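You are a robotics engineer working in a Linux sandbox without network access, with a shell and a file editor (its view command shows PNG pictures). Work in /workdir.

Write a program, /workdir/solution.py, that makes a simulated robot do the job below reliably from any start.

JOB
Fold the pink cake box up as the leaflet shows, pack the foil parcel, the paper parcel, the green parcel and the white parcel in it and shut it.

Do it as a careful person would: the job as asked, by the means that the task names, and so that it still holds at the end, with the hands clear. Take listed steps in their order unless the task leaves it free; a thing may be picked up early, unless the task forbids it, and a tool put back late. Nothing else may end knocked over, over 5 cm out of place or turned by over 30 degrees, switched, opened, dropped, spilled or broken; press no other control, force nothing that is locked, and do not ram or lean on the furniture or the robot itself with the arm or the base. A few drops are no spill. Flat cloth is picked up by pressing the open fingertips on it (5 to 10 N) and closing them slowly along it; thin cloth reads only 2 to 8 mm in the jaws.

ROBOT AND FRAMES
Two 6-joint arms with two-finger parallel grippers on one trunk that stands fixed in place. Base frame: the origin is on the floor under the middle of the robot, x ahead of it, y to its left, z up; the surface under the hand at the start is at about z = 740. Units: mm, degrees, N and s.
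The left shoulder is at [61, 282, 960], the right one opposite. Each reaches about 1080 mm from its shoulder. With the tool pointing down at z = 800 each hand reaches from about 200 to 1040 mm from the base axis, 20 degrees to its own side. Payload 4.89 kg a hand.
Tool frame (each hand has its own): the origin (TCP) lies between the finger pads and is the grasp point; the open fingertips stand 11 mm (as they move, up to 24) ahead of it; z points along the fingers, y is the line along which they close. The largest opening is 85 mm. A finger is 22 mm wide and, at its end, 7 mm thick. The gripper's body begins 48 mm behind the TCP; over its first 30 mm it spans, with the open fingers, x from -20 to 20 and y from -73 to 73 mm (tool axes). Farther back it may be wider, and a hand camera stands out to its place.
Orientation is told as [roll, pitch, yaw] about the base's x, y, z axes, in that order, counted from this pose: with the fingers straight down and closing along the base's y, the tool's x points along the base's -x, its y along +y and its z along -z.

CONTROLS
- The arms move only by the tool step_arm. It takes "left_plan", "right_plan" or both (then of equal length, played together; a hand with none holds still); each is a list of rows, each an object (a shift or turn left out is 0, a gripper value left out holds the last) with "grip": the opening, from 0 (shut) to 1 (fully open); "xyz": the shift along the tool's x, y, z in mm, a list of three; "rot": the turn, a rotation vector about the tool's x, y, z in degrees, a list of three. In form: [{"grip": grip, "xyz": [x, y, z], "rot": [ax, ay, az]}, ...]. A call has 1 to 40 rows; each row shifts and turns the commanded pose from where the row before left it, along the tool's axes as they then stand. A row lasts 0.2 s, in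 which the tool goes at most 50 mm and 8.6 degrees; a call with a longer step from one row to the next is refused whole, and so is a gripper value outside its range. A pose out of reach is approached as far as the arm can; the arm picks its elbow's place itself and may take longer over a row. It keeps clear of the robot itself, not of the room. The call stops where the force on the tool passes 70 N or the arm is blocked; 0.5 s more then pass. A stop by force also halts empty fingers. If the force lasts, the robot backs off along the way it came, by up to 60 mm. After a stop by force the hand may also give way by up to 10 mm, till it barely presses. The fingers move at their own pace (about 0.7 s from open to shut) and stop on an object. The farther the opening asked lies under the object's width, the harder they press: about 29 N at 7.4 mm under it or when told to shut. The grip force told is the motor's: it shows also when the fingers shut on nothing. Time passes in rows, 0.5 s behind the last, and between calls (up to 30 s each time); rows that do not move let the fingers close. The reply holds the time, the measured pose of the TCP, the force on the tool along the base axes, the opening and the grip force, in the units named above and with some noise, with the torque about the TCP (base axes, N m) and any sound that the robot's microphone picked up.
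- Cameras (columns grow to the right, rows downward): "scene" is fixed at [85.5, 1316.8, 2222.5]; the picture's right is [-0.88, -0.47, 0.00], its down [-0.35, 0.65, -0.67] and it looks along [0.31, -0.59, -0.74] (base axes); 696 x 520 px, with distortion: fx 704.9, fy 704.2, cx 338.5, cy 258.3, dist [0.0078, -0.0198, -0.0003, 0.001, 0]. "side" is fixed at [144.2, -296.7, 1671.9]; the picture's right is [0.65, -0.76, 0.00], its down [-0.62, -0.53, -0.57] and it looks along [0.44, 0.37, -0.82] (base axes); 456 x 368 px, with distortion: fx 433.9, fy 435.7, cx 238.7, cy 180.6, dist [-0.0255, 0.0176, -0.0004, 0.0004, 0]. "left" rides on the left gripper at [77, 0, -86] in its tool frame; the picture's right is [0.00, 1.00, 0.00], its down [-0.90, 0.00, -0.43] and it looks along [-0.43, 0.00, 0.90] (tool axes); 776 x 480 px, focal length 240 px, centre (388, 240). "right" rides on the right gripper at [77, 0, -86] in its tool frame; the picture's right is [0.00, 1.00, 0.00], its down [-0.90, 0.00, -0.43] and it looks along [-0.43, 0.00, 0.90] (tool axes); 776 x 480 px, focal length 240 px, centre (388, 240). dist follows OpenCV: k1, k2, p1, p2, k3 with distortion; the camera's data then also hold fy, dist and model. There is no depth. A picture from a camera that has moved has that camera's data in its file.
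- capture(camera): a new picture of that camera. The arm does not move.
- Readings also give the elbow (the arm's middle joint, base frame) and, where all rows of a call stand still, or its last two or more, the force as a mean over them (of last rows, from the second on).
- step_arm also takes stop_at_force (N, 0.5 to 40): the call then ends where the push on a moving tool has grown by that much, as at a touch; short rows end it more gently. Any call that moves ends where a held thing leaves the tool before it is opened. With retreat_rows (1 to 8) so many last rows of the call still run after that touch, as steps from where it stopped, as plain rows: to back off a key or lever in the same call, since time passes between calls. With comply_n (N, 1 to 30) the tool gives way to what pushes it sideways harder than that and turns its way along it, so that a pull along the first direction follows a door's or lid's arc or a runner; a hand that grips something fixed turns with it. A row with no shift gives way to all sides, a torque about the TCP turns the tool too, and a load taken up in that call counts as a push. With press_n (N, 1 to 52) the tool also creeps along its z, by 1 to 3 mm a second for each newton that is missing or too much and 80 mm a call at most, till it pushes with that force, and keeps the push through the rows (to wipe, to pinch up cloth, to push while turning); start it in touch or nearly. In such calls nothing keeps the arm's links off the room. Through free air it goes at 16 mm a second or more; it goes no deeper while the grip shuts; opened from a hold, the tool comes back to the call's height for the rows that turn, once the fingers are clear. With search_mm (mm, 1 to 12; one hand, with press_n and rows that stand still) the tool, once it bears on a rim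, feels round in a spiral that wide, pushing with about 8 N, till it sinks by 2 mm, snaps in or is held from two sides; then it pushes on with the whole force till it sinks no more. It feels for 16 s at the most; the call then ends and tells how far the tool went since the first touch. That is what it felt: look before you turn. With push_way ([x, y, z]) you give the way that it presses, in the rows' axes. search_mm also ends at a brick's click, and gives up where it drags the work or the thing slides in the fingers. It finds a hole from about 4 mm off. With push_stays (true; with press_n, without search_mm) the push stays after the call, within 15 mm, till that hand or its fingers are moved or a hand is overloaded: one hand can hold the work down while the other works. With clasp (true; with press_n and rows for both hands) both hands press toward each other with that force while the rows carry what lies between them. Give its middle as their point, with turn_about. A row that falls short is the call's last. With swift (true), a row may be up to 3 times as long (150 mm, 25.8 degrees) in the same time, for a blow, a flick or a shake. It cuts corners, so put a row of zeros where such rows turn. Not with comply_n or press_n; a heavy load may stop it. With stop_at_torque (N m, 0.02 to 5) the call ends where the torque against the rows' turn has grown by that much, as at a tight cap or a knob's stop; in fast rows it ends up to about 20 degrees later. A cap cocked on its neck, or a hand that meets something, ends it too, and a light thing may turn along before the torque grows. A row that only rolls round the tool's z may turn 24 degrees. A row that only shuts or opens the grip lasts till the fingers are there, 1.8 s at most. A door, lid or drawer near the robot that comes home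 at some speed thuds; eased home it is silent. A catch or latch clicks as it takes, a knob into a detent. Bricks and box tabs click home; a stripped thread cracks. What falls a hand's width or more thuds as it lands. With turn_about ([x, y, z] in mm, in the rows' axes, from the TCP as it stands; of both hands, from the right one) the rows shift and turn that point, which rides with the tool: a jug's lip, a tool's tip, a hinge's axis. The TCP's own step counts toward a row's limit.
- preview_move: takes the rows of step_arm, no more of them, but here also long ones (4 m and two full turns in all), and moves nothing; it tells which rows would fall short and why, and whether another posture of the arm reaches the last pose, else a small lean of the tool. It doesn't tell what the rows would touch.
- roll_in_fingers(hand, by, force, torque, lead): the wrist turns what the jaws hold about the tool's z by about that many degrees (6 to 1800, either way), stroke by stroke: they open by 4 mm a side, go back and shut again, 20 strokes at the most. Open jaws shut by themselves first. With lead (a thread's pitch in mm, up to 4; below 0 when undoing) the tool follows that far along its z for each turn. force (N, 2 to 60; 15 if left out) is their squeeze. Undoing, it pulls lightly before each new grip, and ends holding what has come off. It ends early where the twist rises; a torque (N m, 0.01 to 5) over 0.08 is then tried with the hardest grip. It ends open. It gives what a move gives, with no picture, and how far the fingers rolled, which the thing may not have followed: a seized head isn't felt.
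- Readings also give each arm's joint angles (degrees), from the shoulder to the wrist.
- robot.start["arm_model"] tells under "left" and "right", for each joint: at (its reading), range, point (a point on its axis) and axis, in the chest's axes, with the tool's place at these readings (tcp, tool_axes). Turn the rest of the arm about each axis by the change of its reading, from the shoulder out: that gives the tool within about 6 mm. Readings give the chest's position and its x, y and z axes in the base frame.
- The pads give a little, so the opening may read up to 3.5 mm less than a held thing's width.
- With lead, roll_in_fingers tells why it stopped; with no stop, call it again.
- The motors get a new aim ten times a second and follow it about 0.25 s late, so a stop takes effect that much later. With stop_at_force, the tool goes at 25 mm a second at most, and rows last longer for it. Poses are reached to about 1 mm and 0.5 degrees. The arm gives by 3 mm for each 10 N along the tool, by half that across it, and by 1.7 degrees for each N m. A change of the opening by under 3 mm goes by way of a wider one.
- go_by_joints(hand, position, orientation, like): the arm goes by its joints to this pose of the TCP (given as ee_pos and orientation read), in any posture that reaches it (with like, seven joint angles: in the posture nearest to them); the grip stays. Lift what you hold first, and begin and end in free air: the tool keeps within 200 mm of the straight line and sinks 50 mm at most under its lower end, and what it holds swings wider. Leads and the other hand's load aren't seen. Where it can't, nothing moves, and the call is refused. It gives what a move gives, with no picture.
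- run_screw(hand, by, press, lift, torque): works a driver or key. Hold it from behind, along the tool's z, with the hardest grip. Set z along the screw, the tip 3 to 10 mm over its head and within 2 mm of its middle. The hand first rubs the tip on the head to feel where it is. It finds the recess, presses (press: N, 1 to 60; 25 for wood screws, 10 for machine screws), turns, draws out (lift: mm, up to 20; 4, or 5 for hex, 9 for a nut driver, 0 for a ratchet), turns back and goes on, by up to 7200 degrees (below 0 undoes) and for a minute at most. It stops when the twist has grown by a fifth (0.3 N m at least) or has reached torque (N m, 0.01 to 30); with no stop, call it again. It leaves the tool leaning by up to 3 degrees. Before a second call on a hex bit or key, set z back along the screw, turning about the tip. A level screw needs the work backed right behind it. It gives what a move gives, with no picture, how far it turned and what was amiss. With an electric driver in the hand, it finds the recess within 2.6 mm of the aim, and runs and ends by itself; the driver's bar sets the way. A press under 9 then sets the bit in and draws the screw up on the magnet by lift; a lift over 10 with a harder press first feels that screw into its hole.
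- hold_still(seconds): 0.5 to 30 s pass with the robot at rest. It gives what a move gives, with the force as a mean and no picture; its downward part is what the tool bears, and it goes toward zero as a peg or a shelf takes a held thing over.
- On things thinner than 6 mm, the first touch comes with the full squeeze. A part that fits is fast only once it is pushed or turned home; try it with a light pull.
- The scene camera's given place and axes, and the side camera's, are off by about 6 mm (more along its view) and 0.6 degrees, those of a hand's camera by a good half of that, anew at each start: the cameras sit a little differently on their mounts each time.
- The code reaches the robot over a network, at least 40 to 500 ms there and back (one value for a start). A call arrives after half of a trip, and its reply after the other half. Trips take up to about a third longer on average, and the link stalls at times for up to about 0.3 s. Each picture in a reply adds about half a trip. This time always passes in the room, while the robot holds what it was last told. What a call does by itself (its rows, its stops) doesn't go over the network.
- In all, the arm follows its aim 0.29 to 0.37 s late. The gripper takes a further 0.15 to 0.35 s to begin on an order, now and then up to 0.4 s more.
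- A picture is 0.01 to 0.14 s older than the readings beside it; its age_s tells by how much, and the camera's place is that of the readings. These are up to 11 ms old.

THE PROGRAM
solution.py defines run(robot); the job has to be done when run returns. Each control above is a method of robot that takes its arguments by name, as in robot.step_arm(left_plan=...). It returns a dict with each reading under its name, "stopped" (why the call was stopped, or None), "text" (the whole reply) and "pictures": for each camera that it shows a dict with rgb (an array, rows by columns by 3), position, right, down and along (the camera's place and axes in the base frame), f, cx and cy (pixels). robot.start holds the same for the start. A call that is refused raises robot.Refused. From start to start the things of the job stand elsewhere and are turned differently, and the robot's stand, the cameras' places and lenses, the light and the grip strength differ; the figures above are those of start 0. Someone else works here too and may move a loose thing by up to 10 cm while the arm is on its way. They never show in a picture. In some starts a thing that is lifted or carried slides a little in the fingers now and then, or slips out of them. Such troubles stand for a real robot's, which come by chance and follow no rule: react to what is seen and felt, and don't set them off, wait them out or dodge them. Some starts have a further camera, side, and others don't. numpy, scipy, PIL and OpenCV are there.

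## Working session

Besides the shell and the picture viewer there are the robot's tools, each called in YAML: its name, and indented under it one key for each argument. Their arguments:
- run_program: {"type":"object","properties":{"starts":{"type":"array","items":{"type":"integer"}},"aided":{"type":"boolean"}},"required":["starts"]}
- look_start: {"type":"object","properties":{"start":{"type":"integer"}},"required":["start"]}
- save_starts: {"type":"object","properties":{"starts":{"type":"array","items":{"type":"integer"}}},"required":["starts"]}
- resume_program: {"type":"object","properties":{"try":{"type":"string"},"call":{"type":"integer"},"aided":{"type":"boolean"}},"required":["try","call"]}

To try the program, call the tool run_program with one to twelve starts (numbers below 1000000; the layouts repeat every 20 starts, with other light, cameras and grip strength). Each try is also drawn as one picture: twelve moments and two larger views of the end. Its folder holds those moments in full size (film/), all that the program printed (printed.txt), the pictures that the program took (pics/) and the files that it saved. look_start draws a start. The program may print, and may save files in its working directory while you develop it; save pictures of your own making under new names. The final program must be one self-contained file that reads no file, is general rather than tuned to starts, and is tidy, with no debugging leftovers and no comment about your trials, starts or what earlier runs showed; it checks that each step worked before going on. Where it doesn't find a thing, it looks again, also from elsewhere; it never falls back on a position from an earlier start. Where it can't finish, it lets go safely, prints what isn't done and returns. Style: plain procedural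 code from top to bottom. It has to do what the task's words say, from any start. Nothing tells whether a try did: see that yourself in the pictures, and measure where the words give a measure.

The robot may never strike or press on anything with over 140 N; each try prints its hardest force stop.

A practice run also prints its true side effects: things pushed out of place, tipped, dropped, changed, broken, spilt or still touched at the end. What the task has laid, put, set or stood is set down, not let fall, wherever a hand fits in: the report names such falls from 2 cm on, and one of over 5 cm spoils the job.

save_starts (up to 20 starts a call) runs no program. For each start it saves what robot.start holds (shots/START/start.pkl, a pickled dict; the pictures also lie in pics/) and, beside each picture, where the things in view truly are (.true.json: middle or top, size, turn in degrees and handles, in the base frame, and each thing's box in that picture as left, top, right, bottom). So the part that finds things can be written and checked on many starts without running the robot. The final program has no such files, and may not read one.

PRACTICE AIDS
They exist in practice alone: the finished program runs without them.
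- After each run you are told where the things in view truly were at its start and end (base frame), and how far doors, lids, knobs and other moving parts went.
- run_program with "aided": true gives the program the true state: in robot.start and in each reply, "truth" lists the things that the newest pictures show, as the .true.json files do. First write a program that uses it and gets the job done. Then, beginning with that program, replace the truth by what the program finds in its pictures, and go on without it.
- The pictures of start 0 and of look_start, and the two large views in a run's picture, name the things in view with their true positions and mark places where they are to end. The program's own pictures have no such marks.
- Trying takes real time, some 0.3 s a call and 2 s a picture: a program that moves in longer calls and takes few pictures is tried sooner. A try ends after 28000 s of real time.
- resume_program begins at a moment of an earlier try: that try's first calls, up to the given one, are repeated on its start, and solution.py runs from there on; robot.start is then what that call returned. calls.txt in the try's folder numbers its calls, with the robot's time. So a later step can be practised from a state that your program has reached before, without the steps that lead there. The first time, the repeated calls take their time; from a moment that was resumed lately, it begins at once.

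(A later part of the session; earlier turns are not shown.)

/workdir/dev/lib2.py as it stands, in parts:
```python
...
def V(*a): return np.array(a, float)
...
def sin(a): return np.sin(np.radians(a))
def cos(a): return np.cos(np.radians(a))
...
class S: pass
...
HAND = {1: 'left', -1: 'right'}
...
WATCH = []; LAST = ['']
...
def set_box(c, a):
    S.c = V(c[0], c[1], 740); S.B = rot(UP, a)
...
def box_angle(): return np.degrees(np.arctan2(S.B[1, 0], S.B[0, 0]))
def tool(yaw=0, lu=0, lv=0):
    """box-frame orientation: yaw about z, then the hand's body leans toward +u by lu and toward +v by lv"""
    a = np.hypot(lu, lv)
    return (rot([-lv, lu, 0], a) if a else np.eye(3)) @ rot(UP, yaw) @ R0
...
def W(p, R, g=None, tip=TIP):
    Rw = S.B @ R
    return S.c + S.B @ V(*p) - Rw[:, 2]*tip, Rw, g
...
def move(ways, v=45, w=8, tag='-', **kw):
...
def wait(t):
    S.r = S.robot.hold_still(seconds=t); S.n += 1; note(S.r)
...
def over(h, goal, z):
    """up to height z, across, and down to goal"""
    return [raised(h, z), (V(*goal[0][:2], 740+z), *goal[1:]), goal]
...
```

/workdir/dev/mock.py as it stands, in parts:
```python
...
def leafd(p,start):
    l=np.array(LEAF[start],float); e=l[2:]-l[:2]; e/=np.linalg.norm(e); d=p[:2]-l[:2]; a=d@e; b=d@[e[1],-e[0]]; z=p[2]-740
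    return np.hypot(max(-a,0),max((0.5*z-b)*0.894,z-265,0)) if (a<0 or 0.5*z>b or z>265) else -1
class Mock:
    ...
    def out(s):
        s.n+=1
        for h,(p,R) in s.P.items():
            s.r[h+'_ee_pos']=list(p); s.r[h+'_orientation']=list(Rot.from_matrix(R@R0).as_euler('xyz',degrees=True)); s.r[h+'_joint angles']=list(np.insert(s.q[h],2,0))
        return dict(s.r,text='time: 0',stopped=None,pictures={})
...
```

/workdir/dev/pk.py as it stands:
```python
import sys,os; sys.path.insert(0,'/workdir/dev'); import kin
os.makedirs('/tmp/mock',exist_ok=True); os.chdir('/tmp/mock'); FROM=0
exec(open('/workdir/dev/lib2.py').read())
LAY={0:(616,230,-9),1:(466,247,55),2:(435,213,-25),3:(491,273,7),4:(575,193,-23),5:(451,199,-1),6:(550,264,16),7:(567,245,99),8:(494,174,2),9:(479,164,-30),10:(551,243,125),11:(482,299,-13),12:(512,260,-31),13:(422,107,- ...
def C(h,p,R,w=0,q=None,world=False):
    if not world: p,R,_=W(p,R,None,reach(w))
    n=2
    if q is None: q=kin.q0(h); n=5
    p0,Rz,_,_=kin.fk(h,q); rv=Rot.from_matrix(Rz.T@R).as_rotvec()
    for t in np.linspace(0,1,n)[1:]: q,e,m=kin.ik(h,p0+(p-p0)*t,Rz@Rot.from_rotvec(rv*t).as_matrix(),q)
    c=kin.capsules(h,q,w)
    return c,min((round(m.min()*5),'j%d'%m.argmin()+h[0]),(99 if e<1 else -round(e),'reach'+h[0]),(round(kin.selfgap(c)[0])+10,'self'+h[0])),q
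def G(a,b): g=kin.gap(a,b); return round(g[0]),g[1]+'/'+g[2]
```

View /workdir/start0/pics/000_scene.png

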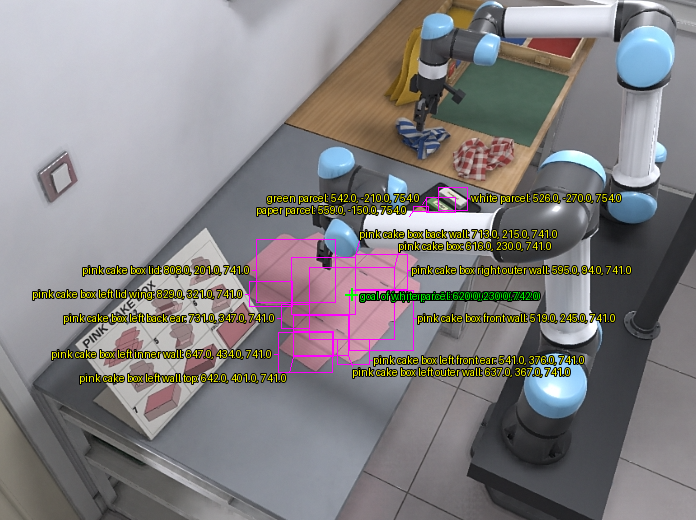

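View /workdir/pics/leaf.png

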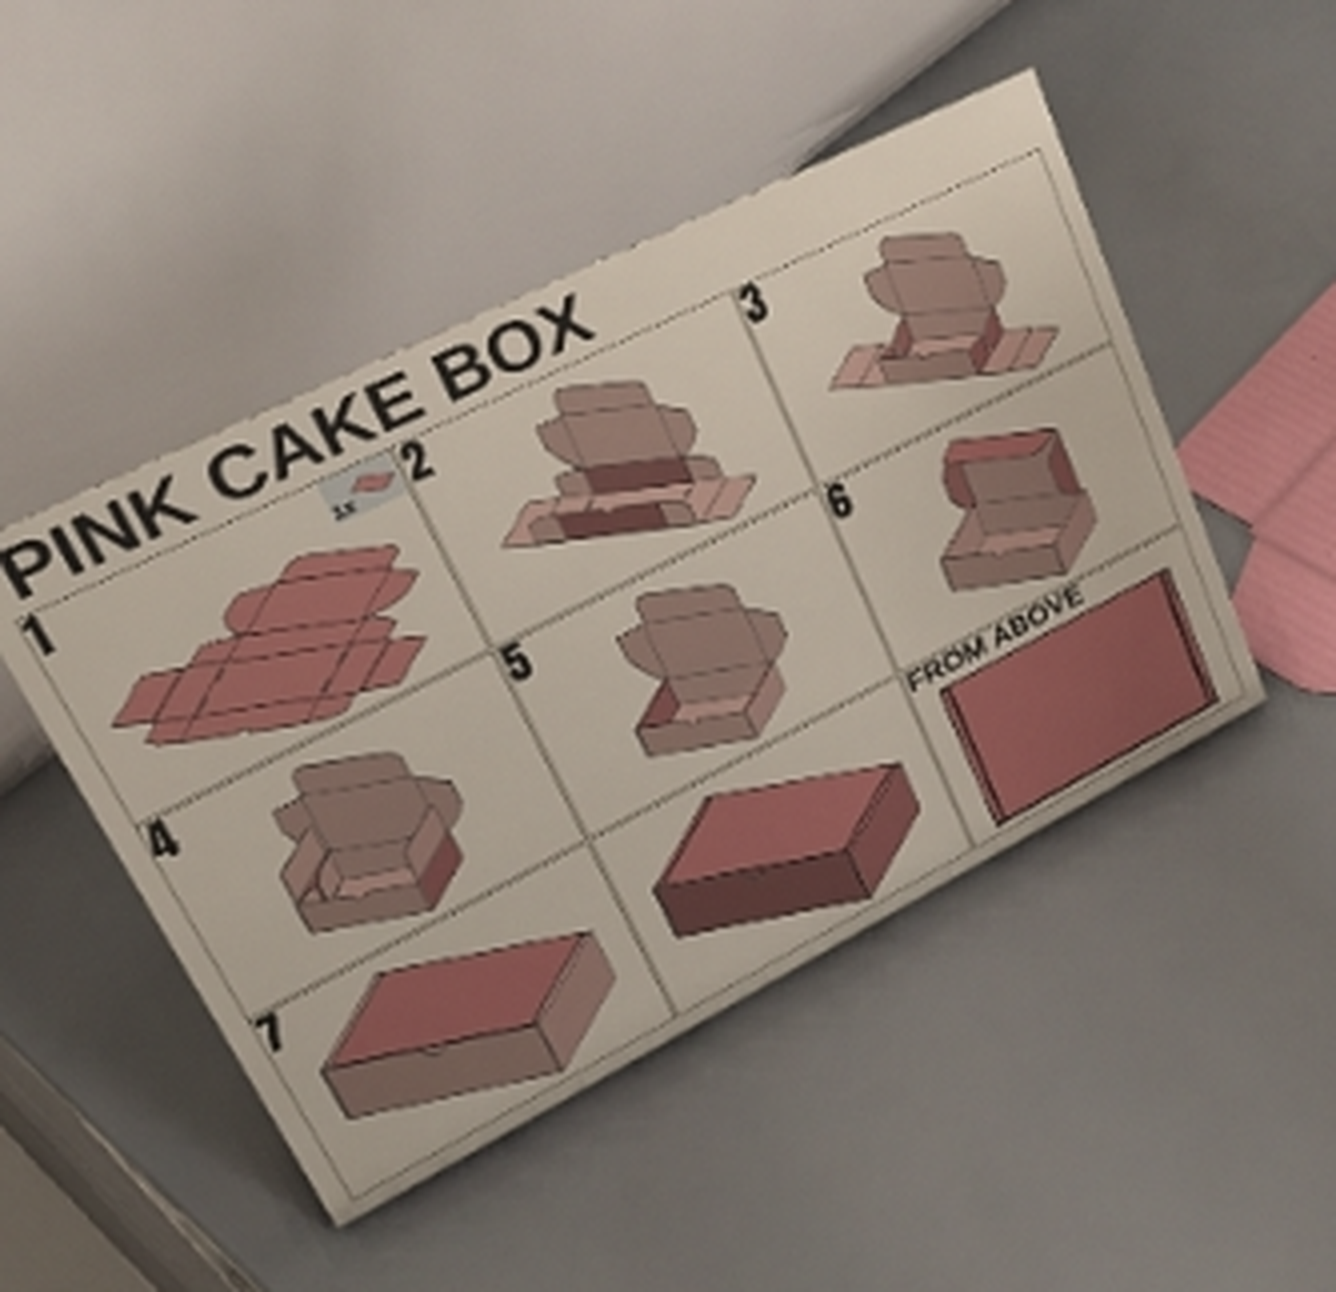

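View /workdir/runs/032_start18/film.png

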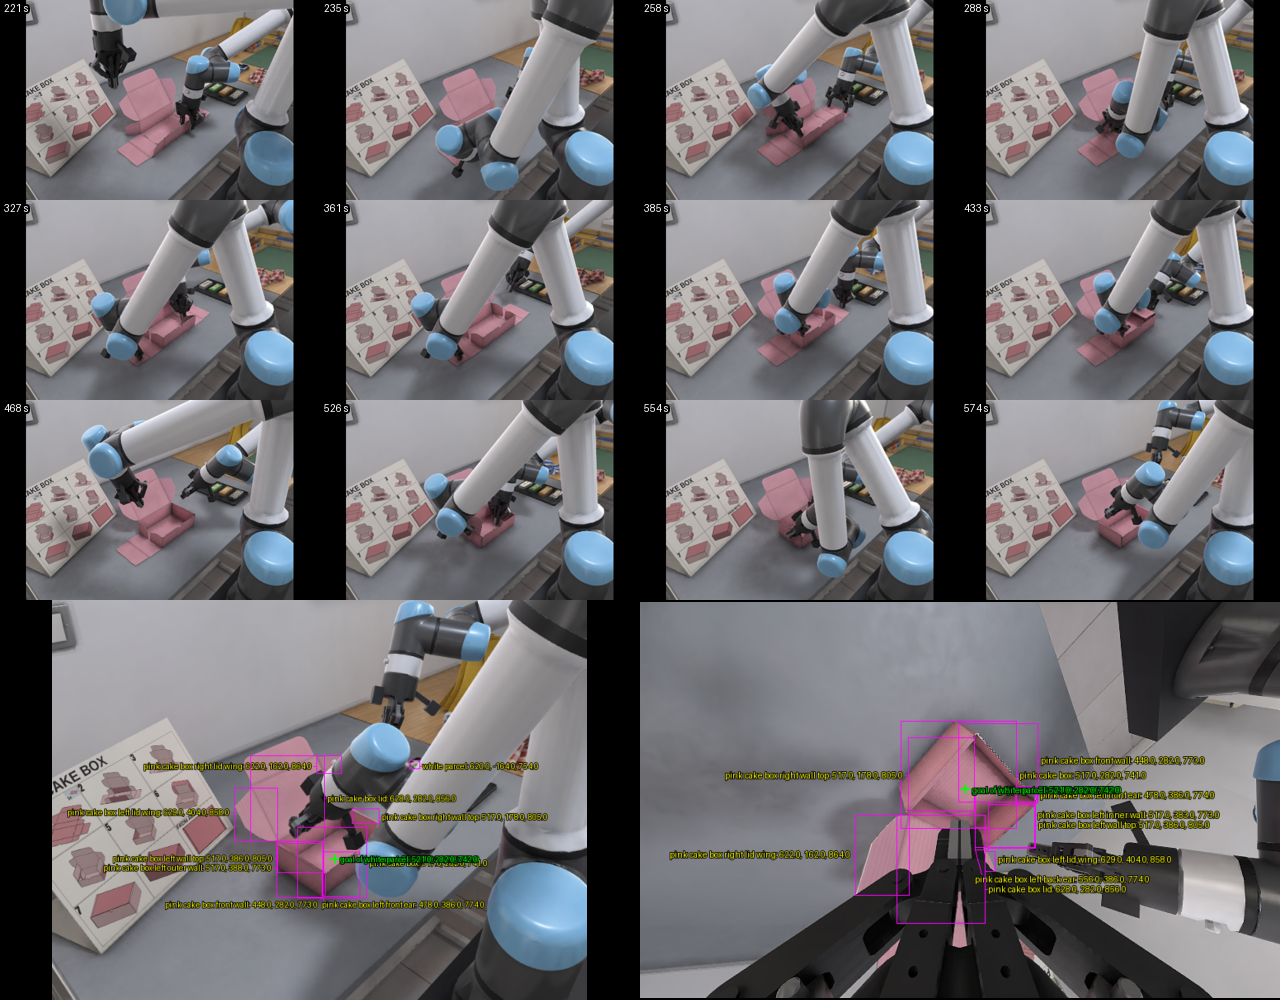

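```bash
cd /workdir; tail -5 runs/032_start18/calls.txt; cat dev/kin.py; python3 -c "
import json
d=json.load(open('shots/0/pics/000_scene.true.json'))
for t in d['things']: print(t)
" | cut -c1-400 | head -20; ls shots/0/pics
```

```text
160 566.3 s step_arm
161 568.2 s step_arm
162 570.5 s step_arm
163 573.1 s step_arm
164 573.3 s capture
import numpy as np, pickle
from scipy.spatial.transform import Rotation as Rot
_M = pickle.load(open('/workdir/shots/0/start.pkl','rb'))['arm_model']
IDX=[0,1,3,4,5,6]
def _rv(a,t):
    K=np.array([[0,-a[2],a[1]],[a[2],0,-a[0]],[-a[1],a[0],0]]); return np.eye(3)+np.sin(t)*K+(1-np.cos(t))*K@K
def fk(h,q):
    m=_M[h]; R=np.eye(3); t=np.array([0,0,960.]); pts=[]; ax=[]
    for i,qi in zip(IDX,q):
        p=np.array(m['point'][i]); a=np.array(m['axis'][i]); a=a/np.linalg.norm(a)
        pts.append(R@p+t); ax.append(R@a)
        Ri=_rv(a,np.radians(qi-m['at'][i])); t=t+R@(p-Ri@p); R=R@Ri
    return R@np.array(m['tcp'])+t, R@np.array(m['tool_axes']).T, np.array(pts), np.array(ax)
def ik(h,p,R,q):
    q=np.array(q,float)
    for it in range(60):
        pc,Rc,pts,ax=fk(h,q)
        e=np.r_[p-pc,300*Rot.from_matrix(R@Rc.T).as_rotvec()]
        if np.linalg.norm(e)<0.02: break
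        J=np.vstack([np.cross(ax,pc-pts).T,300*ax.T])
        d=np.degrees(J.T@np.linalg.solve(J@J.T+25*np.eye(6),e)); q+=d*min(1,15/np.abs(d).max())
    rg=np.array(_M[h]['range'])[IDX]
    return q, np.linalg.norm(e), np.minimum(q-rg[:,0],rg[:,1]-q)
def q0(h): return np.array(_M[h]['at'])[IDX]
def capsules(h,q,width=0):
    p,R,P,A=fk(h,q); z=R[:,2]; x=R[:,0]; y=R[:,1]; C={}
    sh=P[0]; off=P[1]-P[0]; off[2]=0
    C['base']=(sh-[0,0,160],sh+[0,0,20],70); C['shoulder']=(sh,P[1],62)
    eo=P[2]+A[2]*((P[1]-P[2])@A[2])
    C['upper']=(P[1],eo,56); C['elbow']=(eo,P[2],60)
    wo=P[3]+A[3]*((P[2]-P[3])@A[3])
    C['fore']=(P[2],wo,42); C['w1']=(wo,P[4],44)
    w2=P[5]-z*100
    C['w2']=(P[4]-(w2-P[4])*0.15,w2,42); C['w3']=(w2-z*15,P[5],42)
    C['body']=(P[5],p-z*80,39)
    k=20+width*0.42
    C['knuckle']=(p-z*50-y*k,p-z*50+y*k,20)
    for s in(-1,1): C['f%d'%s]=(p-z*40+y*s*(width/2+6),p+z*(14-width*.15)+y*s*(width/2+2),9)
    c=p+x*77-z*86; C['cam']=(c-z*12+x*6-y*5,c-z*12+x*6+y*5,22)
    return C
def segd(a,b,c,d):
    t=np.linspace(0,1,17)[:,None]; P=a+(b-a)*t; e=d-c
    s=np.clip((P-c)@e/max(e@e,1e-9),0,1)[:,None]
    return np.linalg.norm(P-c-s*e,axis=1).min()
def gap(CA,CB):
    return min((segd(a[0],a[1],b[0],b[1])-a[2]-b[2],n,m) for n,a in CA.items() for m,b in CB.items())
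def selfgap(C):
    return gap({k:C[k] for k in('w1','w2','w3','body','cam','knuckle')},{k:C[k] for k in('base','shoulder','upper')})
def low(C): return min((min(c[0][2],c[1][2])-c[2]-740,n) for n,c in C.items() if n not in('f-1','f1','base'))
{'name': 'pink cake box', 'centre': [616.0, 230.0, 741.0], 'size': [211.0, 132.0, 2.0], 'yaw': -99.0, 'tilt': 0, 'foot_top_z': [740.0, 742.0], 'box': [309, 267, 394, 339]}
{'name': 'foil parcel', 'centre': [575.0, -91.0, 754.0], 'size': [92.0, 36.0, 21.0], 'yaw': 163.0, 'tilt': 0, 'foot_top_z': [744.0, 765.0]}
{'name': 'pink cake box inside', 'top': [620.0, 230.0, 742.0], 'size': [172.0, 106.0], 'yaw': -99.0}
{'name': 'paper parcel', 'centre': [559.0, -150.0, 754.0], 'size': [92.0, 36.0, 21.0], 'yaw': 162.0, 'tilt': 0, 'foot_top_z': [744.0, 765.0], 'box': [413, 206, 428, 211]}
{'name': 'green parcel', 'centre': [542.0, -210.0, 754.0], 'size': [88.0, 34.0, 20.0], 'yaw': 161.0, 'tilt': 0, 'foot_top_z': [744.0, 764.0], 'box': [426, 197, 455, 212]}
{'name': 'white parcel', 'centre': [526.0, -270.0, 754.0], 'size': [88.0, 34.0, 20.0], 'yaw': 160.0, 'tilt': 0, 'foot_top_z': [744.0, 764.0], 'box': [438, 187, 467, 210]}
{'name': 'pink cake box left outer wall', 'centre': [637.0, 367.0, 741.0], 'moves': 'turns', 'axis': [0.99, -0.15, 0.0], 'pivot': [632.0, 335.0, 741.0], 'now': 0.0, 'shut_open': [90.0, 0.0], 'box': [293, 315, 348, 355]}
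{'name': 'pink cake box left wall top', 'centre': [642.0, 401.0, 741.0], 'moves': 'turns', 'axis': [0.99, -0.15, 0.0], 'pivot': [642.0, 398.0, 741.0], 'now': 0.0, 'shut_open': [90.0, 0.0], 'box': [293, 331, 333, 356]}
{'name': 'pink cake box back wall', 'centre': [713.0, 215.0, 741.0], 'moves': 'turns', 'axis': [-0.15, -0.99, 0.0], 'pivot': [681.0, 220.0, 741.0], 'now': -0.0, 'shut_open': [90.0, 0.0], 'box': [291, 257, 355, 314]}
{'name': 'pink cake box left back ear', 'centre': [731.0, 347.0, 741.0], 'handles': [[731.0, 372.0, 741.0]], 'moves': 'turns', 'axis': [0.99, -0.15, 0.0], 'pivot': [729.0, 318.0, 741.0], 'now': 0.0, 'shut_open': [90.0, 0.0], 'box': [281, 304, 309, 328]}
{'name': 'pink cake box front wall', 'centre': [519.0, 245.0, 741.0], 'moves': 'turns', 'axis': [0.15, 0.99, 0.0], 'pivot': [551.0, 240.0, 741.0], 'now': 0.0, 'shut_open': [90.0, 0.0], 'box': [349, 290, 413, 350]}
{'name': 'pink cake box left front ear', 'centre': [541.0, 376.0, 741.0], 'handles': [[548.0, 400.0, 741.0]], 'moves': 'turns', 'axis': [0.99, -0.15, 0.0], 'pivot': [534.0, 347.0, 741.0], 'now': -0.0, 'shut_open': [90.0, 0.0], 'box': [337, 339, 369, 364]}
{'name': 'pink cake box left inner wall', 'centre': [647.0, 434.0, 741.0], 'handles': [[651.0, 458.0, 741.0]], 'moves': 'turns', 'axis': [0.99, -0.15, 0.0], 'pivot': [642.0, 403.0, 741.0], 'now': 0.0, 'shut_open': [90.0, 0.0], 'box': [278, 332, 332, 372]}
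{'name': 'pink cake box lid', 'centre': [808.0, 201.0, 741.0], 'moves': 'turns', 'axis': [-0.15, -0.99, 0.0], 'pivot': [744.0, 211.0, 741.0], 'now': 0.0, 'shut_open': [90.0, 0.0], 'box': [256, 239, 335, 302]}
{'name': 'pink cake box left lid wing', 'centre': [829.0, 321.0, 741.0], 'handles': [[847.0, 342.0, 741.0]], 'moves': 'turns', 'axis': [0.99, -0.15, 0.0], 'pivot': [822.0, 297.0, 741.0], 'now': 0.0, 'shut_open': [90.0, 0.0], 'box': [249, 281, 292, 306]}
{'name': 'pink cake box right outer wall', 'centre': [595.0, 94.0, 741.0], 'moves': 'turns', 'axis': [-0.99, 0.15, 0.0], 'pivot': [600.0, 126.0, 741.0], 'now': 0.0, 'shut_open': [90.0, 0.0], 'box': [355, 254, 407, 289]}
000_left.json
000_left.png
000_left.true.json
000_right.json
000_right.png
000_right.true.json
000_scene.json
000_scene.png
000_scene.true.json
000_side.json
000_side.png
000_side.true.json
```

```bash
cd /workdir; cat > dev/x.py <<'EOF'
def unit(a): return a/np.linalg.norm(a)
def axes(z, x):
    z = unit(z); x = unit(x-z*(x@z)); return np.array([x, np.cross(z, x), z]).T
def lid_frame(psi, bw=87):
    return V(66+64*cos(bw), 0, 1+64*sin(bw)), V(cos(psi), 0, sin(psi)), V(-sin(psi), 0, cos(psi))
def grab_side(s, lean=-20, u=-15):
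    h = HAND[s]; R = tool(0, lean, 0)
    move({h: over(h, W([u, s*103.3, 42], R, 0.5), 130)})
    move({h: [W([u, s*103.3, 42], R, 0)]*3}, tag='grab')
def drop_side(s):
    h = HAND[s]; p, R = S.aim[h]
    move({h: [(p, R, 0.35)]*3+[(p-R[:, 2]*80, R)]})
def wing(s, top=149, cam=1, psi=53):
    h = HAND[s]; name = h+' lid wing'; WATCH[:] = [name, 'lid', 'back wall', 'tuck flap']
    H, d, n = lid_frame(psi); side = V(0, s, 0)
    def at(t, g=None, back=0):
        w = side*cos(t)+n*sin(t); z = -unit(d+w)
        return W(H+d*88+side*97.5+w*32-z*back, axes(z, cam*(w-d)), g)
    t0 = 24 if s < 0 else 0
    move({h: over(h, at(t0, 0.8, 70), 230)+[at(t0, 0.8)]})
    move({h: [at(t0, 0.05)]*3}, tag='fork')
    move({h: [at(t) for t in np.linspace(t0, 90, 10)]}, v=10, w=5, tag='w90')
    move({h: [at(t) for t in np.linspace(90, top, 10)]}, v=10, w=4, tag='wtop')
    wait(15)
    move({h: [at(t) for t in np.linspace(top, 88, 10)]}, v=10, w=5, tag='wback')
    move({h: [at(88, 0.3)]*3+[at(88, 0.3, 70)]}, tag='off')
def flap(h, top, psi0=53, psi1=30, cam=1, v=0, skew=0):
    WATCH[:] = ['tuck flap', 'lid', 'back wall', 'left lid wing', 'right lid wing']
    def at(t, g=None, back=0):
        H, d, n = lid_frame(np.interp(t, [0, top], [psi0, psi1])); f = d*cos(t)+n*sin(t); z = -(f*cos(skew)+V(0, sin(skew), 0))
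        return W(H+d*129.6+V(0, v, 0)+f*32-z*back, axes(z, V(0, cam, 0)), g)
    move({h: over(h, at(0, 0.8, 70), 300)+[at(0, 0.8)]})
    move({h: [at(0, 0.05)]*3}, tag='fork')
    move({h: [at(t) for t in np.linspace(0, top, 20)]}, v=10, w=4, tag='ftop')
    wait(15)
    move({h: [at(t) for t in np.linspace(top, top*0.6, 10)]}, v=10, w=5, tag='fback')
    move({h: [at(top*0.6, 0.3)]*3+[at(top*0.6, 0.3, 70)]}, tag='off')
EOF
for c in 1 -1; do ./B 164 "set_box((517,282),0); grab_side(1); wing(-1,cam=$c); drop_side(1); park('left'); grab_side(-1); wing(1,cam=$c); flap('left',130,cam=$c)"; BOX=517,282,0 python3 dev/mock.py 18; cat /tmp/mock/log.txt | cut -c1-60; done
```

```text
call 6 {'right reach': (-104,)}
call 8 {'right reach': (-104,)}
call 14 {'left leaflet': (-1, 'w2')}
call 15 {'left leaflet': (4, 'w3')}
call 16 {'left leaflet': (4, 'w3')}
call 21 {'left joint': (-50, 2), 'gap': (3, 'upper', 'w3')}
call 22 {'left joint': (-50, 2), 'gap': (4, 'upper', 'w3')}
call 23 {'left joint': (-135, 2), 'gap': (1, 'elbow', 'knuckle'), 'left low': (-250, 'elbow')}
call 25 {'left joint': (-135, 2), 'gap': (18, 'w1', 'w3'), 'left low': (-250, 'elbow')}
call 26 {'left joint': (-119, 2), 'left low': (-82, 'elbow')}
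mock ok
166 grab l:[-15 103  42] F[-0.2  0.1  0.6]  box545,197,741 9
168 fork r:[ 112 -127  143] F[0.  0.4 0.5] w4.25 RLW=80 LID=
169 w90 r:[ 97 -97 155] F[0.  0.4 0.5] w4.25 RLW=80 LID=0 BW
170 wtop r:[109 -70 145] F[0.  0.4 0.5] w4.25 RLW=80 LID=0 B
172 wback r:[ 97 -99 155] F[0.  0.4 0.5] w4.25 RLW=80 LID=0 
173 off r:[  87 -100  225] F[0.  0.4 0.5] w25.5 RLW=80 LID=0
177 grab r:[ -15 -103   42] F[0.  0.4 0.5] RLW=80 LID=0 BW=8
179 fork l:[122 130 135] F[-0.2  0.1  0.6] w4.25 LLW=80 LID=
180 w90 l:[ 97  97 155] F[-0.2  0.1  0.6] w4.25 LLW=80 LID=0
181 wtop l:[109  70 145] F[-0.2  0.1  0.6] w4.25 LLW=80 LID=
183 wback l:[ 97  99 155] F[-0.2  0.1  0.6] w4.25 LLW=80 LID
184 off l:[ 87 100 225] F[-0.2  0.1  0.6] w25.5 LLW=80 LID=0
186 fork l:[167   0 194] F[-0.2  0.1  0.6] w4.25 TF=80 LID=0
187 ftop l:[151   0 141] F[-0.2  0.1  0.6] w4.25 TF=80 LID=0
189 fback l:[155   0 175] F[-0.2  0.1  0.6] w4.25 TF=80 LID=
190 off l:[123   0 239] F[-0.2  0.1  0.6] w25.5 TF=80 LID=0 
call 5 {'right joint': (-44, 5)}
call 6 {'right joint': (-102, 5), 'right reach': (-105,)}
call 8 {'right reach': (-105,), 'right joint': (-102, 5)}
call 9 {'right joint': (-63, 2)}
call 12 {'right joint': (-90, 2), 'right low': (-97, 'elbow')}
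call 13 {'right joint': (-90, 2), 'right low': (-97, 'elbow')}
call 14 {'left leaflet': (1, 'w3')}
call 15 {'left leaflet': (5, 'w3')}
call 16 {'left leaflet': (5, 'w3')}
call 17 {'left joint': (-65, 5)}
call 19 {'left joint': (-65, 5)}
call 21 {'left joint': (-50, 2), 'gap': (3, 'upper', 'w3')}
call 22 {'left joint': (-50, 2), 'gap': (4, 'upper', 'w3')}
call 23 {'left joint': (-135, 2), 'gap': (1, 'elbow', 'knuckle'), 'left low': (-250, 'elbow')}
call 25 {'left joint': (-135, 2), 'gap': (18, 'w1', 'w3'), 'left low': (-250, 'elbow')}
call 26 {'left joint': (-119, 2), 'left low': (-82, 'elbow')}
mock ok
166 grab l:[-15 103  42] F[-0.2  0.1  0.6]  box545,197,741 9
168 fork r:[ 112 -127  143] F[0.  0.4 0.5] w4.25 RLW=80 LID=
169 w90 r:[ 97 -97 155] F[0.  0.4 0.5] w4.25 RLW=80 LID=0 BW
170 wtop r:[109 -70 145] F[0.  0.4 0.5] w4.25 RLW=80 LID=0 B
172 wback r:[ 97 -99 155] F[0.  0.4 0.5] w4.25 RLW=80 LID=0 
173 off r:[  87 -100  225] F[0.  0.4 0.5] w25.5 RLW=80 LID=0
177 grab r:[ -15 -103   42] F[0.  0.4 0.5] RLW=80 LID=0 BW=8
179 fork l:[122 130 135] F[-0.2  0.1  0.6] w4.25 LLW=80 LID=
180 w90 l:[ 97  97 155] F[-0.2  0.1  0.6] w4.25 LLW=80 LID=0
181 wtop l:[109  70 145] F[-0.2  0.1  0.6] w4.25 LLW=80 LID=
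183 wback l:[ 97  99 155] F[-0.2  0.1  0.6] w4.25 LLW=80 LID
184 off l:[ 87 100 225] F[-0.2  0.1  0.6] w25.5 LLW=80 LID=0
186 fork l:[167   0 194] F[-0.2  0.1  0.6] w4.25 TF=80 LID=0
187 ftop l:[151   0 141] F[-0.2  0.1  0.6] w4.25 TF=80 LID=0
189 fback l:[155   0 175] F[-0.2  0.1  0.6] w4.25 TF=80 LID=
190 off l:[123   0 239] F[-0.2  0.1  0.6] w25.5 TF=80 LID=0 
```

```bash
cd /workdir; cat > dev/world.py <<'EOF'
import json, glob, numpy as np
def truth(n):
    T={}
    for f in glob.glob(f'/workdir/shots/{n}/pics/*.true.json'):
        for t in json.load(open(f))['things']: T[t['name']]=t
    return T
def tray(n):
    T=truth(n); P=np.array([T[k+' parcel']['centre'][:2] for k in('foil','paper','green','white')])
    e=P[0]-P[3]; e/=np.linalg.norm(e); f=np.array([e[1],-e[0]]); c=P.mean(0)
    return c,e,np.array([c+130*a*e+85*b*f for a,b in((1,1),(1,-1),(-1,-1),(-1,1))])
if __name__=='__main__':
    for n in range(20):
        c,e,K=tray(n); print(n,c.round(),round(np.degrees(np.arctan2(e[1],e[0]))),K[np.argsort(-K[:,1])[:2]].round().tolist(), [k for k in truth(n) if 'pink' not in k and 'parcel' not in k])
EOF
python3 dev/world.py
```

```text
0 [ 550. -180.] 75 [[503.0, -32.0], [667.0, -77.0]] []
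1 [ 656. -126.] 7 [[776.0, -26.0], [517.0, -56.0]] ['serving tray']
2 [ 493. -157.] -143 [[546.0, -11.0], [648.0, -147.0]] ['blue dish cloth', 'serving tray']
3 [ 659. -112.] 83 [[590.0, 27.0], [759.0, 7.0]] ['serving tray', 'cake box leaflet']
4 [ 606. -184.] 130 [[587.0, -30.0], [457.0, -139.0]] ['serving tray', 'blue dish cloth']
5 [ 660. -195.] -23 [[575.0, -66.0], [814.0, -169.0]] ['serving tray', 'blue dish cloth']
6 [ 645. -168.] 44 [[680.0, -16.0], [798.0, -139.0]] ['serving tray']
7 [ 556. -123.] 91 [[638.0, 9.0], [468.0, 5.0]] ['serving tray']
8 [ 554. -245.] -109 [[516.0, -94.0], [676.0, -150.0]] ['serving tray', 'blue dish cloth']
9 [ 587. -168.] 177 [[462.0, -76.0], [722.0, -91.0]] ['cake box leaflet', 'serving tray']
10 [ 591. -112.] -94 [[516.0, 24.0], [686.0, 11.0]] ['serving tray']
11 [ 553. -156.] 83 [[485.0, -17.0], [654.0, -39.0]] ['serving tray', 'blue dish cloth']
12 [ 683. -138.] -34 [[623.0, 6.0], [527.0, -134.0]] []
13 [ 585. -190.] 176 [[461.0, -97.0], [721.0, -115.0]] ['serving tray', 'blue dish cloth']
14 [ 541. -178.] 24 [[626.0, -48.0], [388.0, -153.0]] ['serving tray']
15 [ 402. -164.] -101 [[343.0, -21.0], [510.0, -53.0]] []
16 [ 618. -152.] -167 [[724.0, -40.0], [471.0, -100.0]] ['serving tray']
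17 [ 482. -221.] -141 [[529.0, -73.0], [636.0, -204.0]] ['blue dish cloth', 'serving tray', 'red tea towel']
18 [ 527. -172.] -175 [[650.0, -76.0], [391.0, -97.0]] ['serving tray']
19 [ 654. -190.] 127 [[643.0, -36.0], [507.0, -138.0]] []
```

View /workdir/pics/top.png

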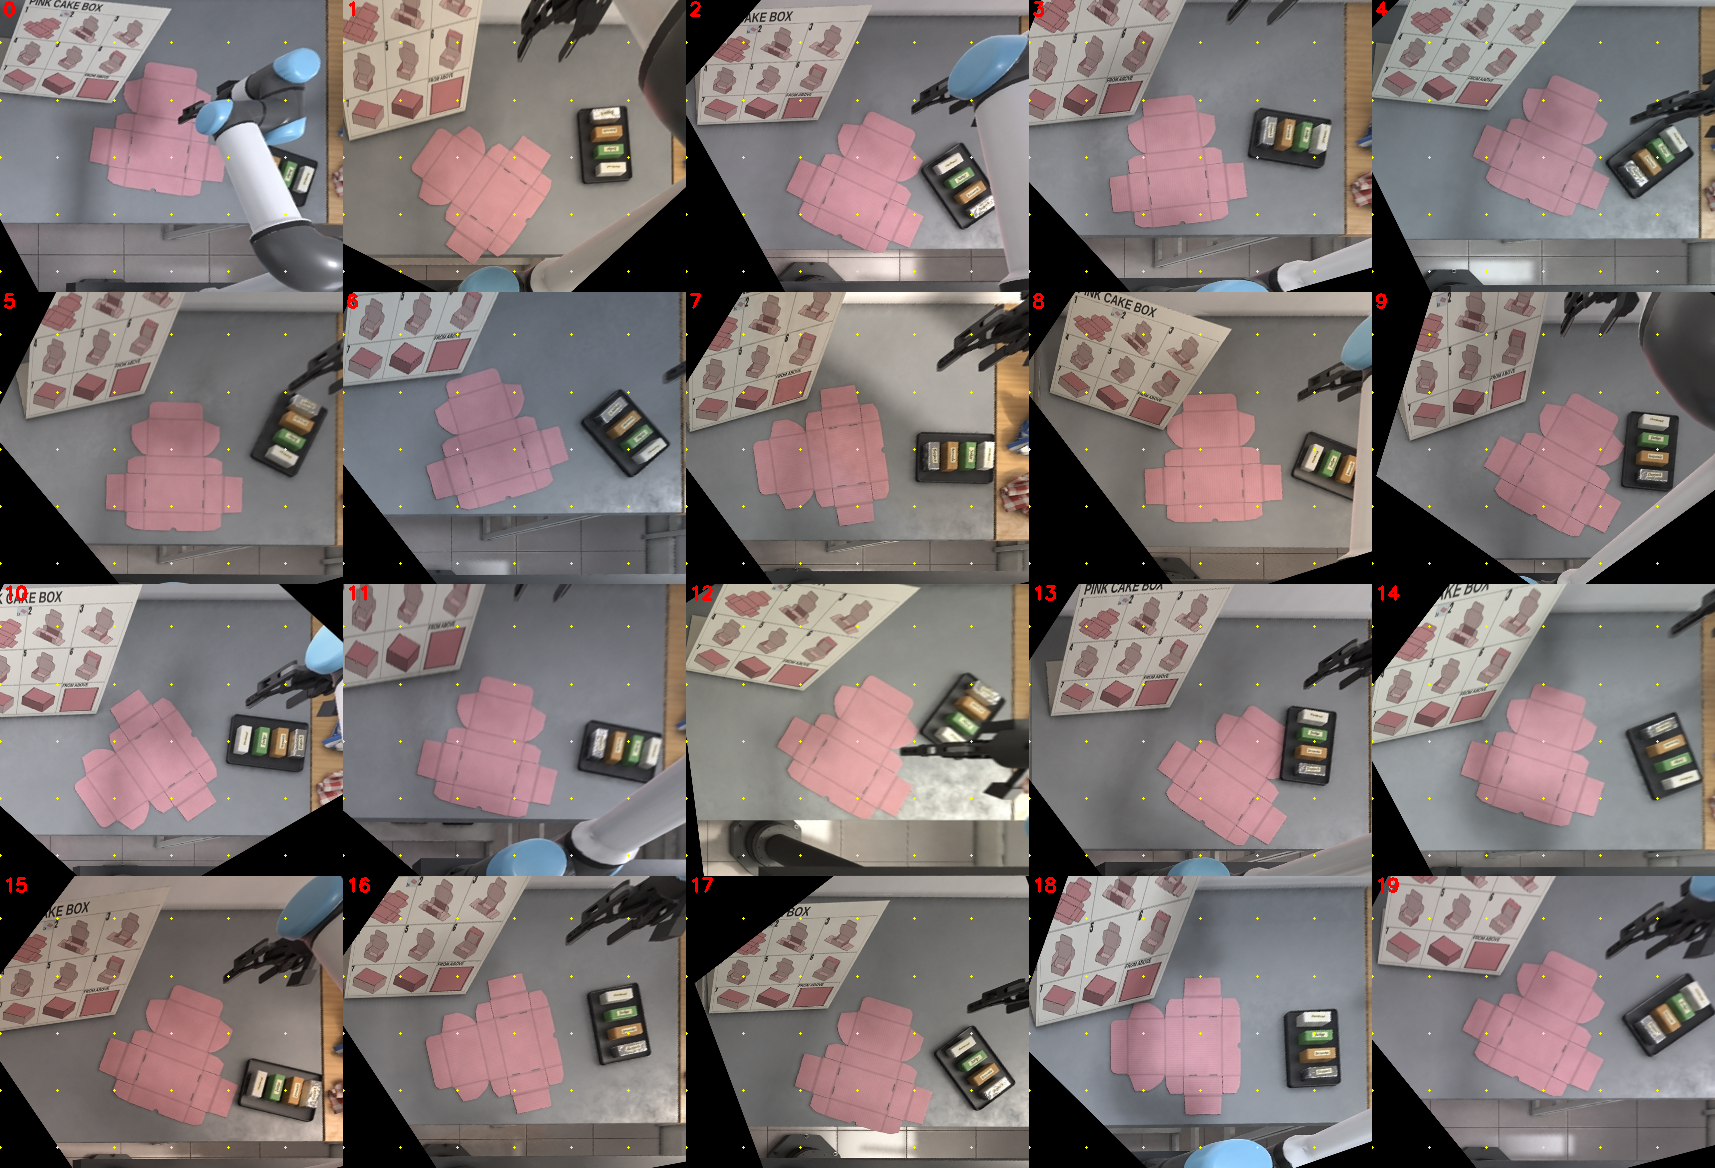

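```bash
cd /workdir; cat > dev/ur.py <<'EOF'
"""closed-form style helpers on top of kin: fast evaluation of pose sequences"""
import sys; sys.path.insert(0,'/workdir/dev')
exec(open('/workdir/dev/pk.py').read())
from mock import leafd
def seq(h,poses,w=0):
    q=None; out=[]; worst=(99,'')
    for p,R in poses:
        c,m,q=C(h,p,R,w,q,world=True); out.append(c); worst=min(worst,m,(round(kin.low(c)[0])+20,'low'+h[0]))
    return out,worst,q
def leaf(cs,starts=(8,9,13,14,17)):
    return min((round(leafd(p,n)-c[2]),k,n) for C_ in cs for k,c in C_.items() if k not in('base','shoulder','upper','elbow') for p in(c[0],c[1]) for n in starts)
def unit(a): return a/np.linalg.norm(a)
def axes(z, x):
    z = unit(z); x = unit(x-z*(x@z)); return np.array([x, np.cross(z, x), z]).T
def lid_frame(psi, bw=87):
    return V(66+64*cos(bw), 0, 1+64*sin(bw)), V(cos(psi), 0, sin(psi)), V(-sin(psi), 0, cos(psi))
EOF
cat > /tmp/s1.py <<'EOF'
exec(open('/workdir/dev/ur.py').read())
def wingp(s,t,psi,cam=1,cone=45):
    H,d,n=lid_frame(psi); side=V(0,s,0); w=side*cos(t)+n*sin(t); z=-(d*cos(cone)+w*sin(cone))
    return W(H+d*88+side*97.5+w*32,axes(z,cam*(w-d)))[:2]
for psi in (53,70):
  for x,y,a in ((480,170,0),(520,170,0),(450,170,0),(480,170,-20),(480,170,20),(480,200,0),(480,150,0)):
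    set_box((x,y),a); o=[]
    for s in(-1,1):
        cs,m,q=seq(HAND[s],[wingp(s,t,psi) for t in(0,50,100,149)],4)
        best=[]
        for lean in(-35,-15,10):
            c,m2,_=C(HAND[-s],[-15,-s*103,42],tool(0,lean,0),7)
            best.append((min(min(G(c,k)[0] for k in cs),m2[0]),lean))
        o.append((m,max(best),leaf(cs)))
    print(psi,x,y,a,o)
EOF
time python3 /tmp/s1.py
```

```text
53 480 170 0 [((50, 'j2r'), (68, -15), (154, 'w3', 8)), ((99, ''), (99, -35), (31, 'w3', 14))]
53 520 170 0 [((-70, 'j2r'), (73, -35), (139, 'w2', 8)), ((99, ''), (99, -35), (-4, 'w3', 14))]
53 450 170 0 [((99, ''), (68, -15), (180, 'w3', 8)), ((99, ''), (99, -35), (58, 'w3', 14))]
53 480 170 -20 [((99, ''), (68, -15), (147, 'w3', 8)), ((99, ''), (96, -35), (-22, 'w2', 17))]
53 480 170 20 [((31, 'j2r'), (68, -15), (149, 'knuckle', 8)), ((99, ''), (99, -35), (132, 'w2', 14))]
53 480 200 0 [((-68, 'j2r'), (60, -15), (161, 'w3', 8)), ((99, ''), (99, -35), (26, 'w3', 14))]
53 480 150 0 [((99, ''), (68, -15), (161, 'w2', 8)), ((99, ''), (99, -35), (35, 'w3', 14))]
70 480 170 0 [((99, ''), (44, -35), (207, 'knuckle', 8)), ((99, ''), (72, -35), (115, 'w2', 14))]
70 520 170 0 [((99, ''), (72, -35), (178, 'body', 8)), ((99, ''), (72, -35), (80, 'w2', 14))]
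70 450 170 0 [((99, ''), (29, -15), (230, 'knuckle', 8)), ((99, ''), (72, -35), (141, 'w3', 14))]
70 480 170 -20 [((99, ''), (58, -35), (216, 'w3', 8)), ((99, ''), (64, -35), (45, 'w3', 14))]
70 480 170 20 [((99, ''), (54, -35), (190, 'knuckle', 8)), ((99, ''), (72, -35), (181, 'knuckle', 14))]
70 480 200 0 [((99, ''), (33, -35), (191, 'knuckle', 8)), ((99, ''), (72, -35), (110, 'w2', 14))]
70 480 150 0 [((99, ''), (53, -35), (219, 'knuckle', 8)), ((99, ''), (72, -35), (118, 'w3', 14))]
real	0m2.237s
user	0m2.408s
sys	0m0.028s
```

```bash
cd /workdir; cat > /tmp/s2.py <<'EOF'
exec(open('/workdir/dev/ur.py').read())
def fp(t,top,psi0,psi1,cam,skew,v=0):
    H,d,n=lid_frame(np.interp(t,[0,top],[psi0,psi1])); f=d*cos(t)+n*sin(t); z=-(f*cos(skew)+V(0,sin(skew),0))
    return W(H+d*129.6+V(0,v,0)+f*32,axes(z,V(0,cam,0)))[:2]
for top,psi1 in((115,30),(149,15)):
  for x,y,a in ((470,165,10),(470,165,25),(470,165,-15),(500,170,40)):
    set_box((x,y),a); o=[]
    for s in(-1,1):
      for cam in(1,-1):
        cs,m,q=seq(HAND[s],[fp(t,top,60,psi1,cam,0) for t in np.linspace(0,top,5)],4)
        best=[]
        for lean in(-35,-15,10,35):
            c,m2,_=C(HAND[-s],[-15,-s*103,42],tool(0,lean,0),7)
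            best.append((min(min(G(c,k)[0] for k in cs),m2[0]),lean))
        o.append((HAND[s][0],cam,m,max(best),leaf(cs)[0]))
    print(top,x,y,a,o)
EOF
time python3 /tmp/s2.py
```

```text
115 470 165 10 [('r', 1, (-446, 'j2r'), (42, -35), 142), ('r', -1, (-62, 'reachr'), (42, -35), 142), ('l', 1, (99, ''), (49, -35), 103), ('l', -1, (99, ''), (49, -35), 103)]
115 470 165 25 [('r', 1, (-451, 'j2r'), (40, -35), 138), ('r', -1, (-451, 'j2r'), (40, -35), 139), ('l', 1, (99, ''), (62, -35), 106), ('l', -1, (99, ''), (62, -35), 106)]
115 470 165 -15 [('r', 1, (99, ''), (47, -35), 119), ('r', -1, (99, ''), (47, -35), 170), ('l', 1, (99, ''), (24, 35), 119), ('l', -1, (99, ''), (19, -15), 170)]
115 500 170 40 [('r', 1, (-433, 'j2r'), (21, -35), 120), ('r', -1, (-433, 'j2r'), (25, 35), 120), ('l', 1, (99, ''), (63, -35), 111), ('l', -1, (99, ''), (63, -35), 78)]
149 470 165 10 [('r', 1, (-435, 'j2r'), (22, -15), 137), ('r', -1, (-62, 'reachr'), (23, 35), 137), ('l', 1, (50, 'lowl'), (23, 35), 103), ('l', -1, (50, 'lowl'), (22, -15), 103)]
149 470 165 25 [('r', 1, (-95, 'reachr'), (22, -15), 121), ('r', -1, (-82, 'reachr'), (23, 35), 121), ('l', 1, (53, 'lowl'), (23, 35), 106), ('l', -1, (53, 'lowl'), (22, -15), 106)]
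149 470 165 -15 [('r', 1, (64, 'lowr'), (22, -15), 119), ('r', -1, (64, 'lowr'), (22, -15), 170), ('l', 1, (48, 'lowl'), (23, 35), 119), ('l', -1, (48, 'lowl'), (20, -15), 170)]
149 500 170 40 [('r', 1, (-416, 'j2r'), (21, -15), 97), ('r', -1, (-416, 'j2r'), (23, 35), 97), ('l', 1, (62, 'lowl'), (22, -15), 97), ('l', -1, (62, 'lowl'), (22, -15), 78)]
real	0m3.727s
user	0m3.898s
sys	0m0.032s
```

```bash
cd /workdir; cat >> dev/x.py <<'EOF'
def shift(s, c, a):
    h = HAND[s]; p, R = S.aim[h]; p = S.B.T@(p-S.c); R = S.B.T@R; c0 = S.c[:2]; a0 = box_angle(); way = []
    for k in np.linspace(0, 1, 10):
        set_box(c0+k*(V(*c)-c0), a0+k*(a-a0)); way.append(W(p, R, tip=0))
    move({h: way}, v=15, w=4, tag='shifted')
EOF
./B 164 "set_box((517,282),0); grab_side(1,-20); shift(1,(470,165),10); wing(-1,psi=58); cap('left','a'); drop_side(1); grab_side(-1,-35); wing(1,psi=58); cap('right','b'); flap('left',115,58); cap('right','c'); locate()"; BOX=517,282,0 python3 dev/mock.py 18
```

```text
mock ok
```

resume_program:
  try: "032_start18"
  call: 164
  aided: true

```text
start 18: the program ran to its end; ended at 703 s after 30 calls; force stops 1, the hardest at 70 N; side effects: cake box right side is still touched; cake box right inner is still touched; picture: runs/033_start18/film.png
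truly, at the start (base frame, mm): pink cake box middle [545.0, 197.0, 741.0], turned 0.0 degrees; foil parcel middle [434.0, -179.0, 754.0], turned -87.0 degrees; pink cake box inside top [545.0, 201.0, 742.0], turned 0.0 degrees; paper parcel middle [496.0, -174.0, 754.0], turned -88.0 degrees; green parcel middle [558.0, -169.0, 754.0], turned -89.0 degrees; white parcel middle [620.0, -164.0, 754.0], turned -90.0 degrees; pink cake box right outer wall middle [683.0, 196.0, 741.0], turned to 0.0 degrees (shut 90.0, open 0.0); pink cake box right wall top middle [718.0, 196.0, 741.0], turned to 0.0 degrees (shut 90.0, open 0.0); pink cake box right back ear middle [679.0, 292.0, 741.0], turned to 0.0 degrees (shut 90.0, open 0.0); pink cake box right inner wall middle [751.0, 196.0, 741.0], turned to 0.0 degrees (shut 90.0, open 0.0); pink cake box right front ear middle [678.0, 99.0, 741.0], turned to -0.0 degrees (shut 90.0, open 0.0); serving tray middle [527.0, -172.0, 745.0], turned -88.0 degrees; pink cake box back wall middle [546.0, 295.0, 741.0], turned to -0.0 degrees (shut 90.0, open 0.0); pink cake box front wall middle [545.0, 99.0, 741.0], turned to 0.0 degrees (shut 90.0, open 0.0); pink cake box right lid wing middle [668.0, 393.0, 741.0], turned to 0.0 degrees (shut 90.0, open 0.0); pink cake box lid middle [546.0, 391.0, 741.0], turned to 0.0 degrees (shut 90.0, open 0.0)
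truly, at the end (base frame, mm): pink cake box middle [469.0, 166.0, 741.0], turned -80.0 degrees; foil parcel middle [434.0, -179.0, 754.0], turned -87.0 degrees; pink cake box inside top [473.0, 166.0, 742.0], turned -80.0 degrees; paper parcel middle [496.0, -174.0, 754.0], turned -88.0 degrees; green parcel middle [558.0, -169.0, 754.0], turned -89.0 degrees; white parcel middle [620.0, -164.0, 754.0], turned -90.0 degrees; pink cake box right wall top middle [487.0, 63.0, 805.0], turned to 87.3 degrees (shut 90.0, open 0.0); pink cake box right front ear middle [449.0, 57.0, 774.0], turned to 89.6 degrees (shut 90.0, open 0.0); pink cake box right inner wall middle [487.0, 66.0, 774.0], turned to 93.1 degrees (shut 90.0, open 0.0); pink cake box right outer wall middle [488.0, 61.0, 773.0], turned to 89.6 degrees (shut 90.0, open 0.0); pink cake box right back ear middle [525.0, 70.0, 774.0], turned to 89.6 degrees (shut 90.0, open 0.0); pink cake box tuck flap middle [609.0, 191.0, 931.0], turned to 63.7 degrees (shut 90.0, open 0.0); pink cake box front wall middle [401.0, 153.0, 773.0], turned to 84.9 degrees (shut 90.0, open 0.0); pink cake box right lid wing middle [580.0, 85.0, 872.0], turned to 87.4 degrees (shut 90.0, open 0.0); pink cake box back wall middle [536.0, 178.0, 773.0], turned to 85.5 degrees (shut 90.0, open 0.0); pink cake box lid middle [580.0, 185.0, 855.0], turned to -35.1 degrees (shut 90.0, open 0.0)
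truly, parts that move: pink cake box right outer wall turns from 90 (shut) to 0 (open) degrees: 0 at the start, -0.1 to 90.4 on the way, 89.6 at the end; pink cake box right wall top turns from 90 (shut) to 0 (open) degrees: 0 at the start, -0.6 to 89.1 on the way, 87.3 at the end; pink cake box right back ear turns from 90 (shut) to 0 (open) degrees: 0 at the start, -31.4 to 139.4 on the way, 89.6 at the end; pink cake box right inner wall turns from 90 (shut) to 0 (open) degrees: 0 at the start, 0 to 127.4 on the way, 93.1 at the end; pink cake box right front ear turns from 90 (shut) to 0 (open) degrees: -0 at the start, -7.9 to 141.1 on the way, 89.6 at the end; pink cake box back wall turns from 90 (shut) to 0 (open) degrees: -0 at the start, -0 to 85.5 on the way, 85.5 at the end; pink cake box front wall turns from 90 (shut) to 0 (open) degrees: 0 at the start, 0 to 88.2 on the way, 84.9 at the end; pink cake box right lid wing turns from 90 (shut) to 0 (open) degrees: 0 at the start, 0 to 147 on the way, 87.4 at the end
```

```bash
cd /workdir; ./L
```

```text
/workdir/runs/033_start18/
166 grab l:[-16 105 43] F[0.3 0. 0.4] w6.9 box517,283,741 0 t0
167 shifted l:[-16 105 43] F[-0.8 -0.1 0.7] w6.9 box470,166,741 10 t0
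169 fork r:[107 -125 146] F[-1. -0.5 0.1] w5.5 RLW=26 LID=-29 BW=85
170 w90 r:[89 -97 158] F[0.2 -0.1 0.1] w5.5 RLW=85 LID=-26 TF=-0 box469,166,742 10 t1
171 wtop r:[103 -69 149] F[-2.7 1.4 0. ] w2.4 RLW=147 LID=-29 BW=85 TF=-9 box469,165,742 9 t0
173 wback r:[91 -98 156] F[-1. 1.4 -0.2] w2.0 RLW=88 LID=-28 TF=-1 box470,166,741 10 t0
174 off r:[75 -100 226] F[0. -1. 0.] w26.2 RLW=88 BW=85 TF=-1 box469,166,741 10 t0
175 cap left BW=85 FW=85 LBE=90 LFE=90 LIW=90 LLW=0 LOW=90 LWT=91 RLW=88 TF=-1 box470,166,741 10 t0
178 grab r:[-15 -103 42] F[0. 0.7 0. ] w6.7 box469,165,741 10 t0
180 fork l:[116 131 140] F[0.3 0.5 -0.1] w4.1 LLW=1 LID=-27 BW=85
181 w90 l:[88 99 158] F[0.5 1.2 0.9] w4.1 LLW=86 LID=-25 TF=-1 box469,165,742 10 t1
182 wtop l:[101 72 150] F[0.9 1.4 0. ] w4.2 LLW=142 LID=-29 TF=-4 box468,165,742 11 t1
184 wback l:[88 100 158] F[1.2 -0.1 0.5] w4.0 LLW=87 LID=-30 TF=-2 box469,166,741 10 t0
185 off l:[70 102 228] F[-0.8 -0.5 -0.1] w26.0 LLW=85 BW=85 TF=-1
186 cap right BW=85 FW=85 LLW=85 RBE=90 RFE=90 RIW=93 RLW=87 ROW=90 RWT=88 TF=-1 box469,166,741 10 t0
188 fork l:[154 2 202] F[-0.3 -0.1 -0.1] w4.7 TF=-0 LID=-26 BW=85 RLW=87
189 ftop l:[154 2 151] F[2. 0.2 2.7] w2.3 TF=114 LID=-53 LLW=85 RLW=87 box468,166,741 11 t0
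191 fback l:[155 1 182] F[0.8 0.5 0.6] w2.3 TF=68 LID=-43 LLW=85 RLW=87 box469,166,741 10 t0
192 off l:[131 1 248] F[0.5 0.9 0.6] w25.8 TF=64 LID=-35 BW=86 RLW=87 box469,165,741 10 t0
193 cap right BW=86 FW=85 LID=-35 RBE=90 RFE=90 RIW=93 RLW=87 ROW=90 RWT=87 TF=64 box469,165,741 10 t0
194 cap scene BW=86 FW=85 LID=-35 RBE=90 RFE=90 RIW=93 RLW=87 ROW=90 RWT=87 TF=64 box469,166,741 10 t0
 located [469.1 165.4] 10.2 3
```

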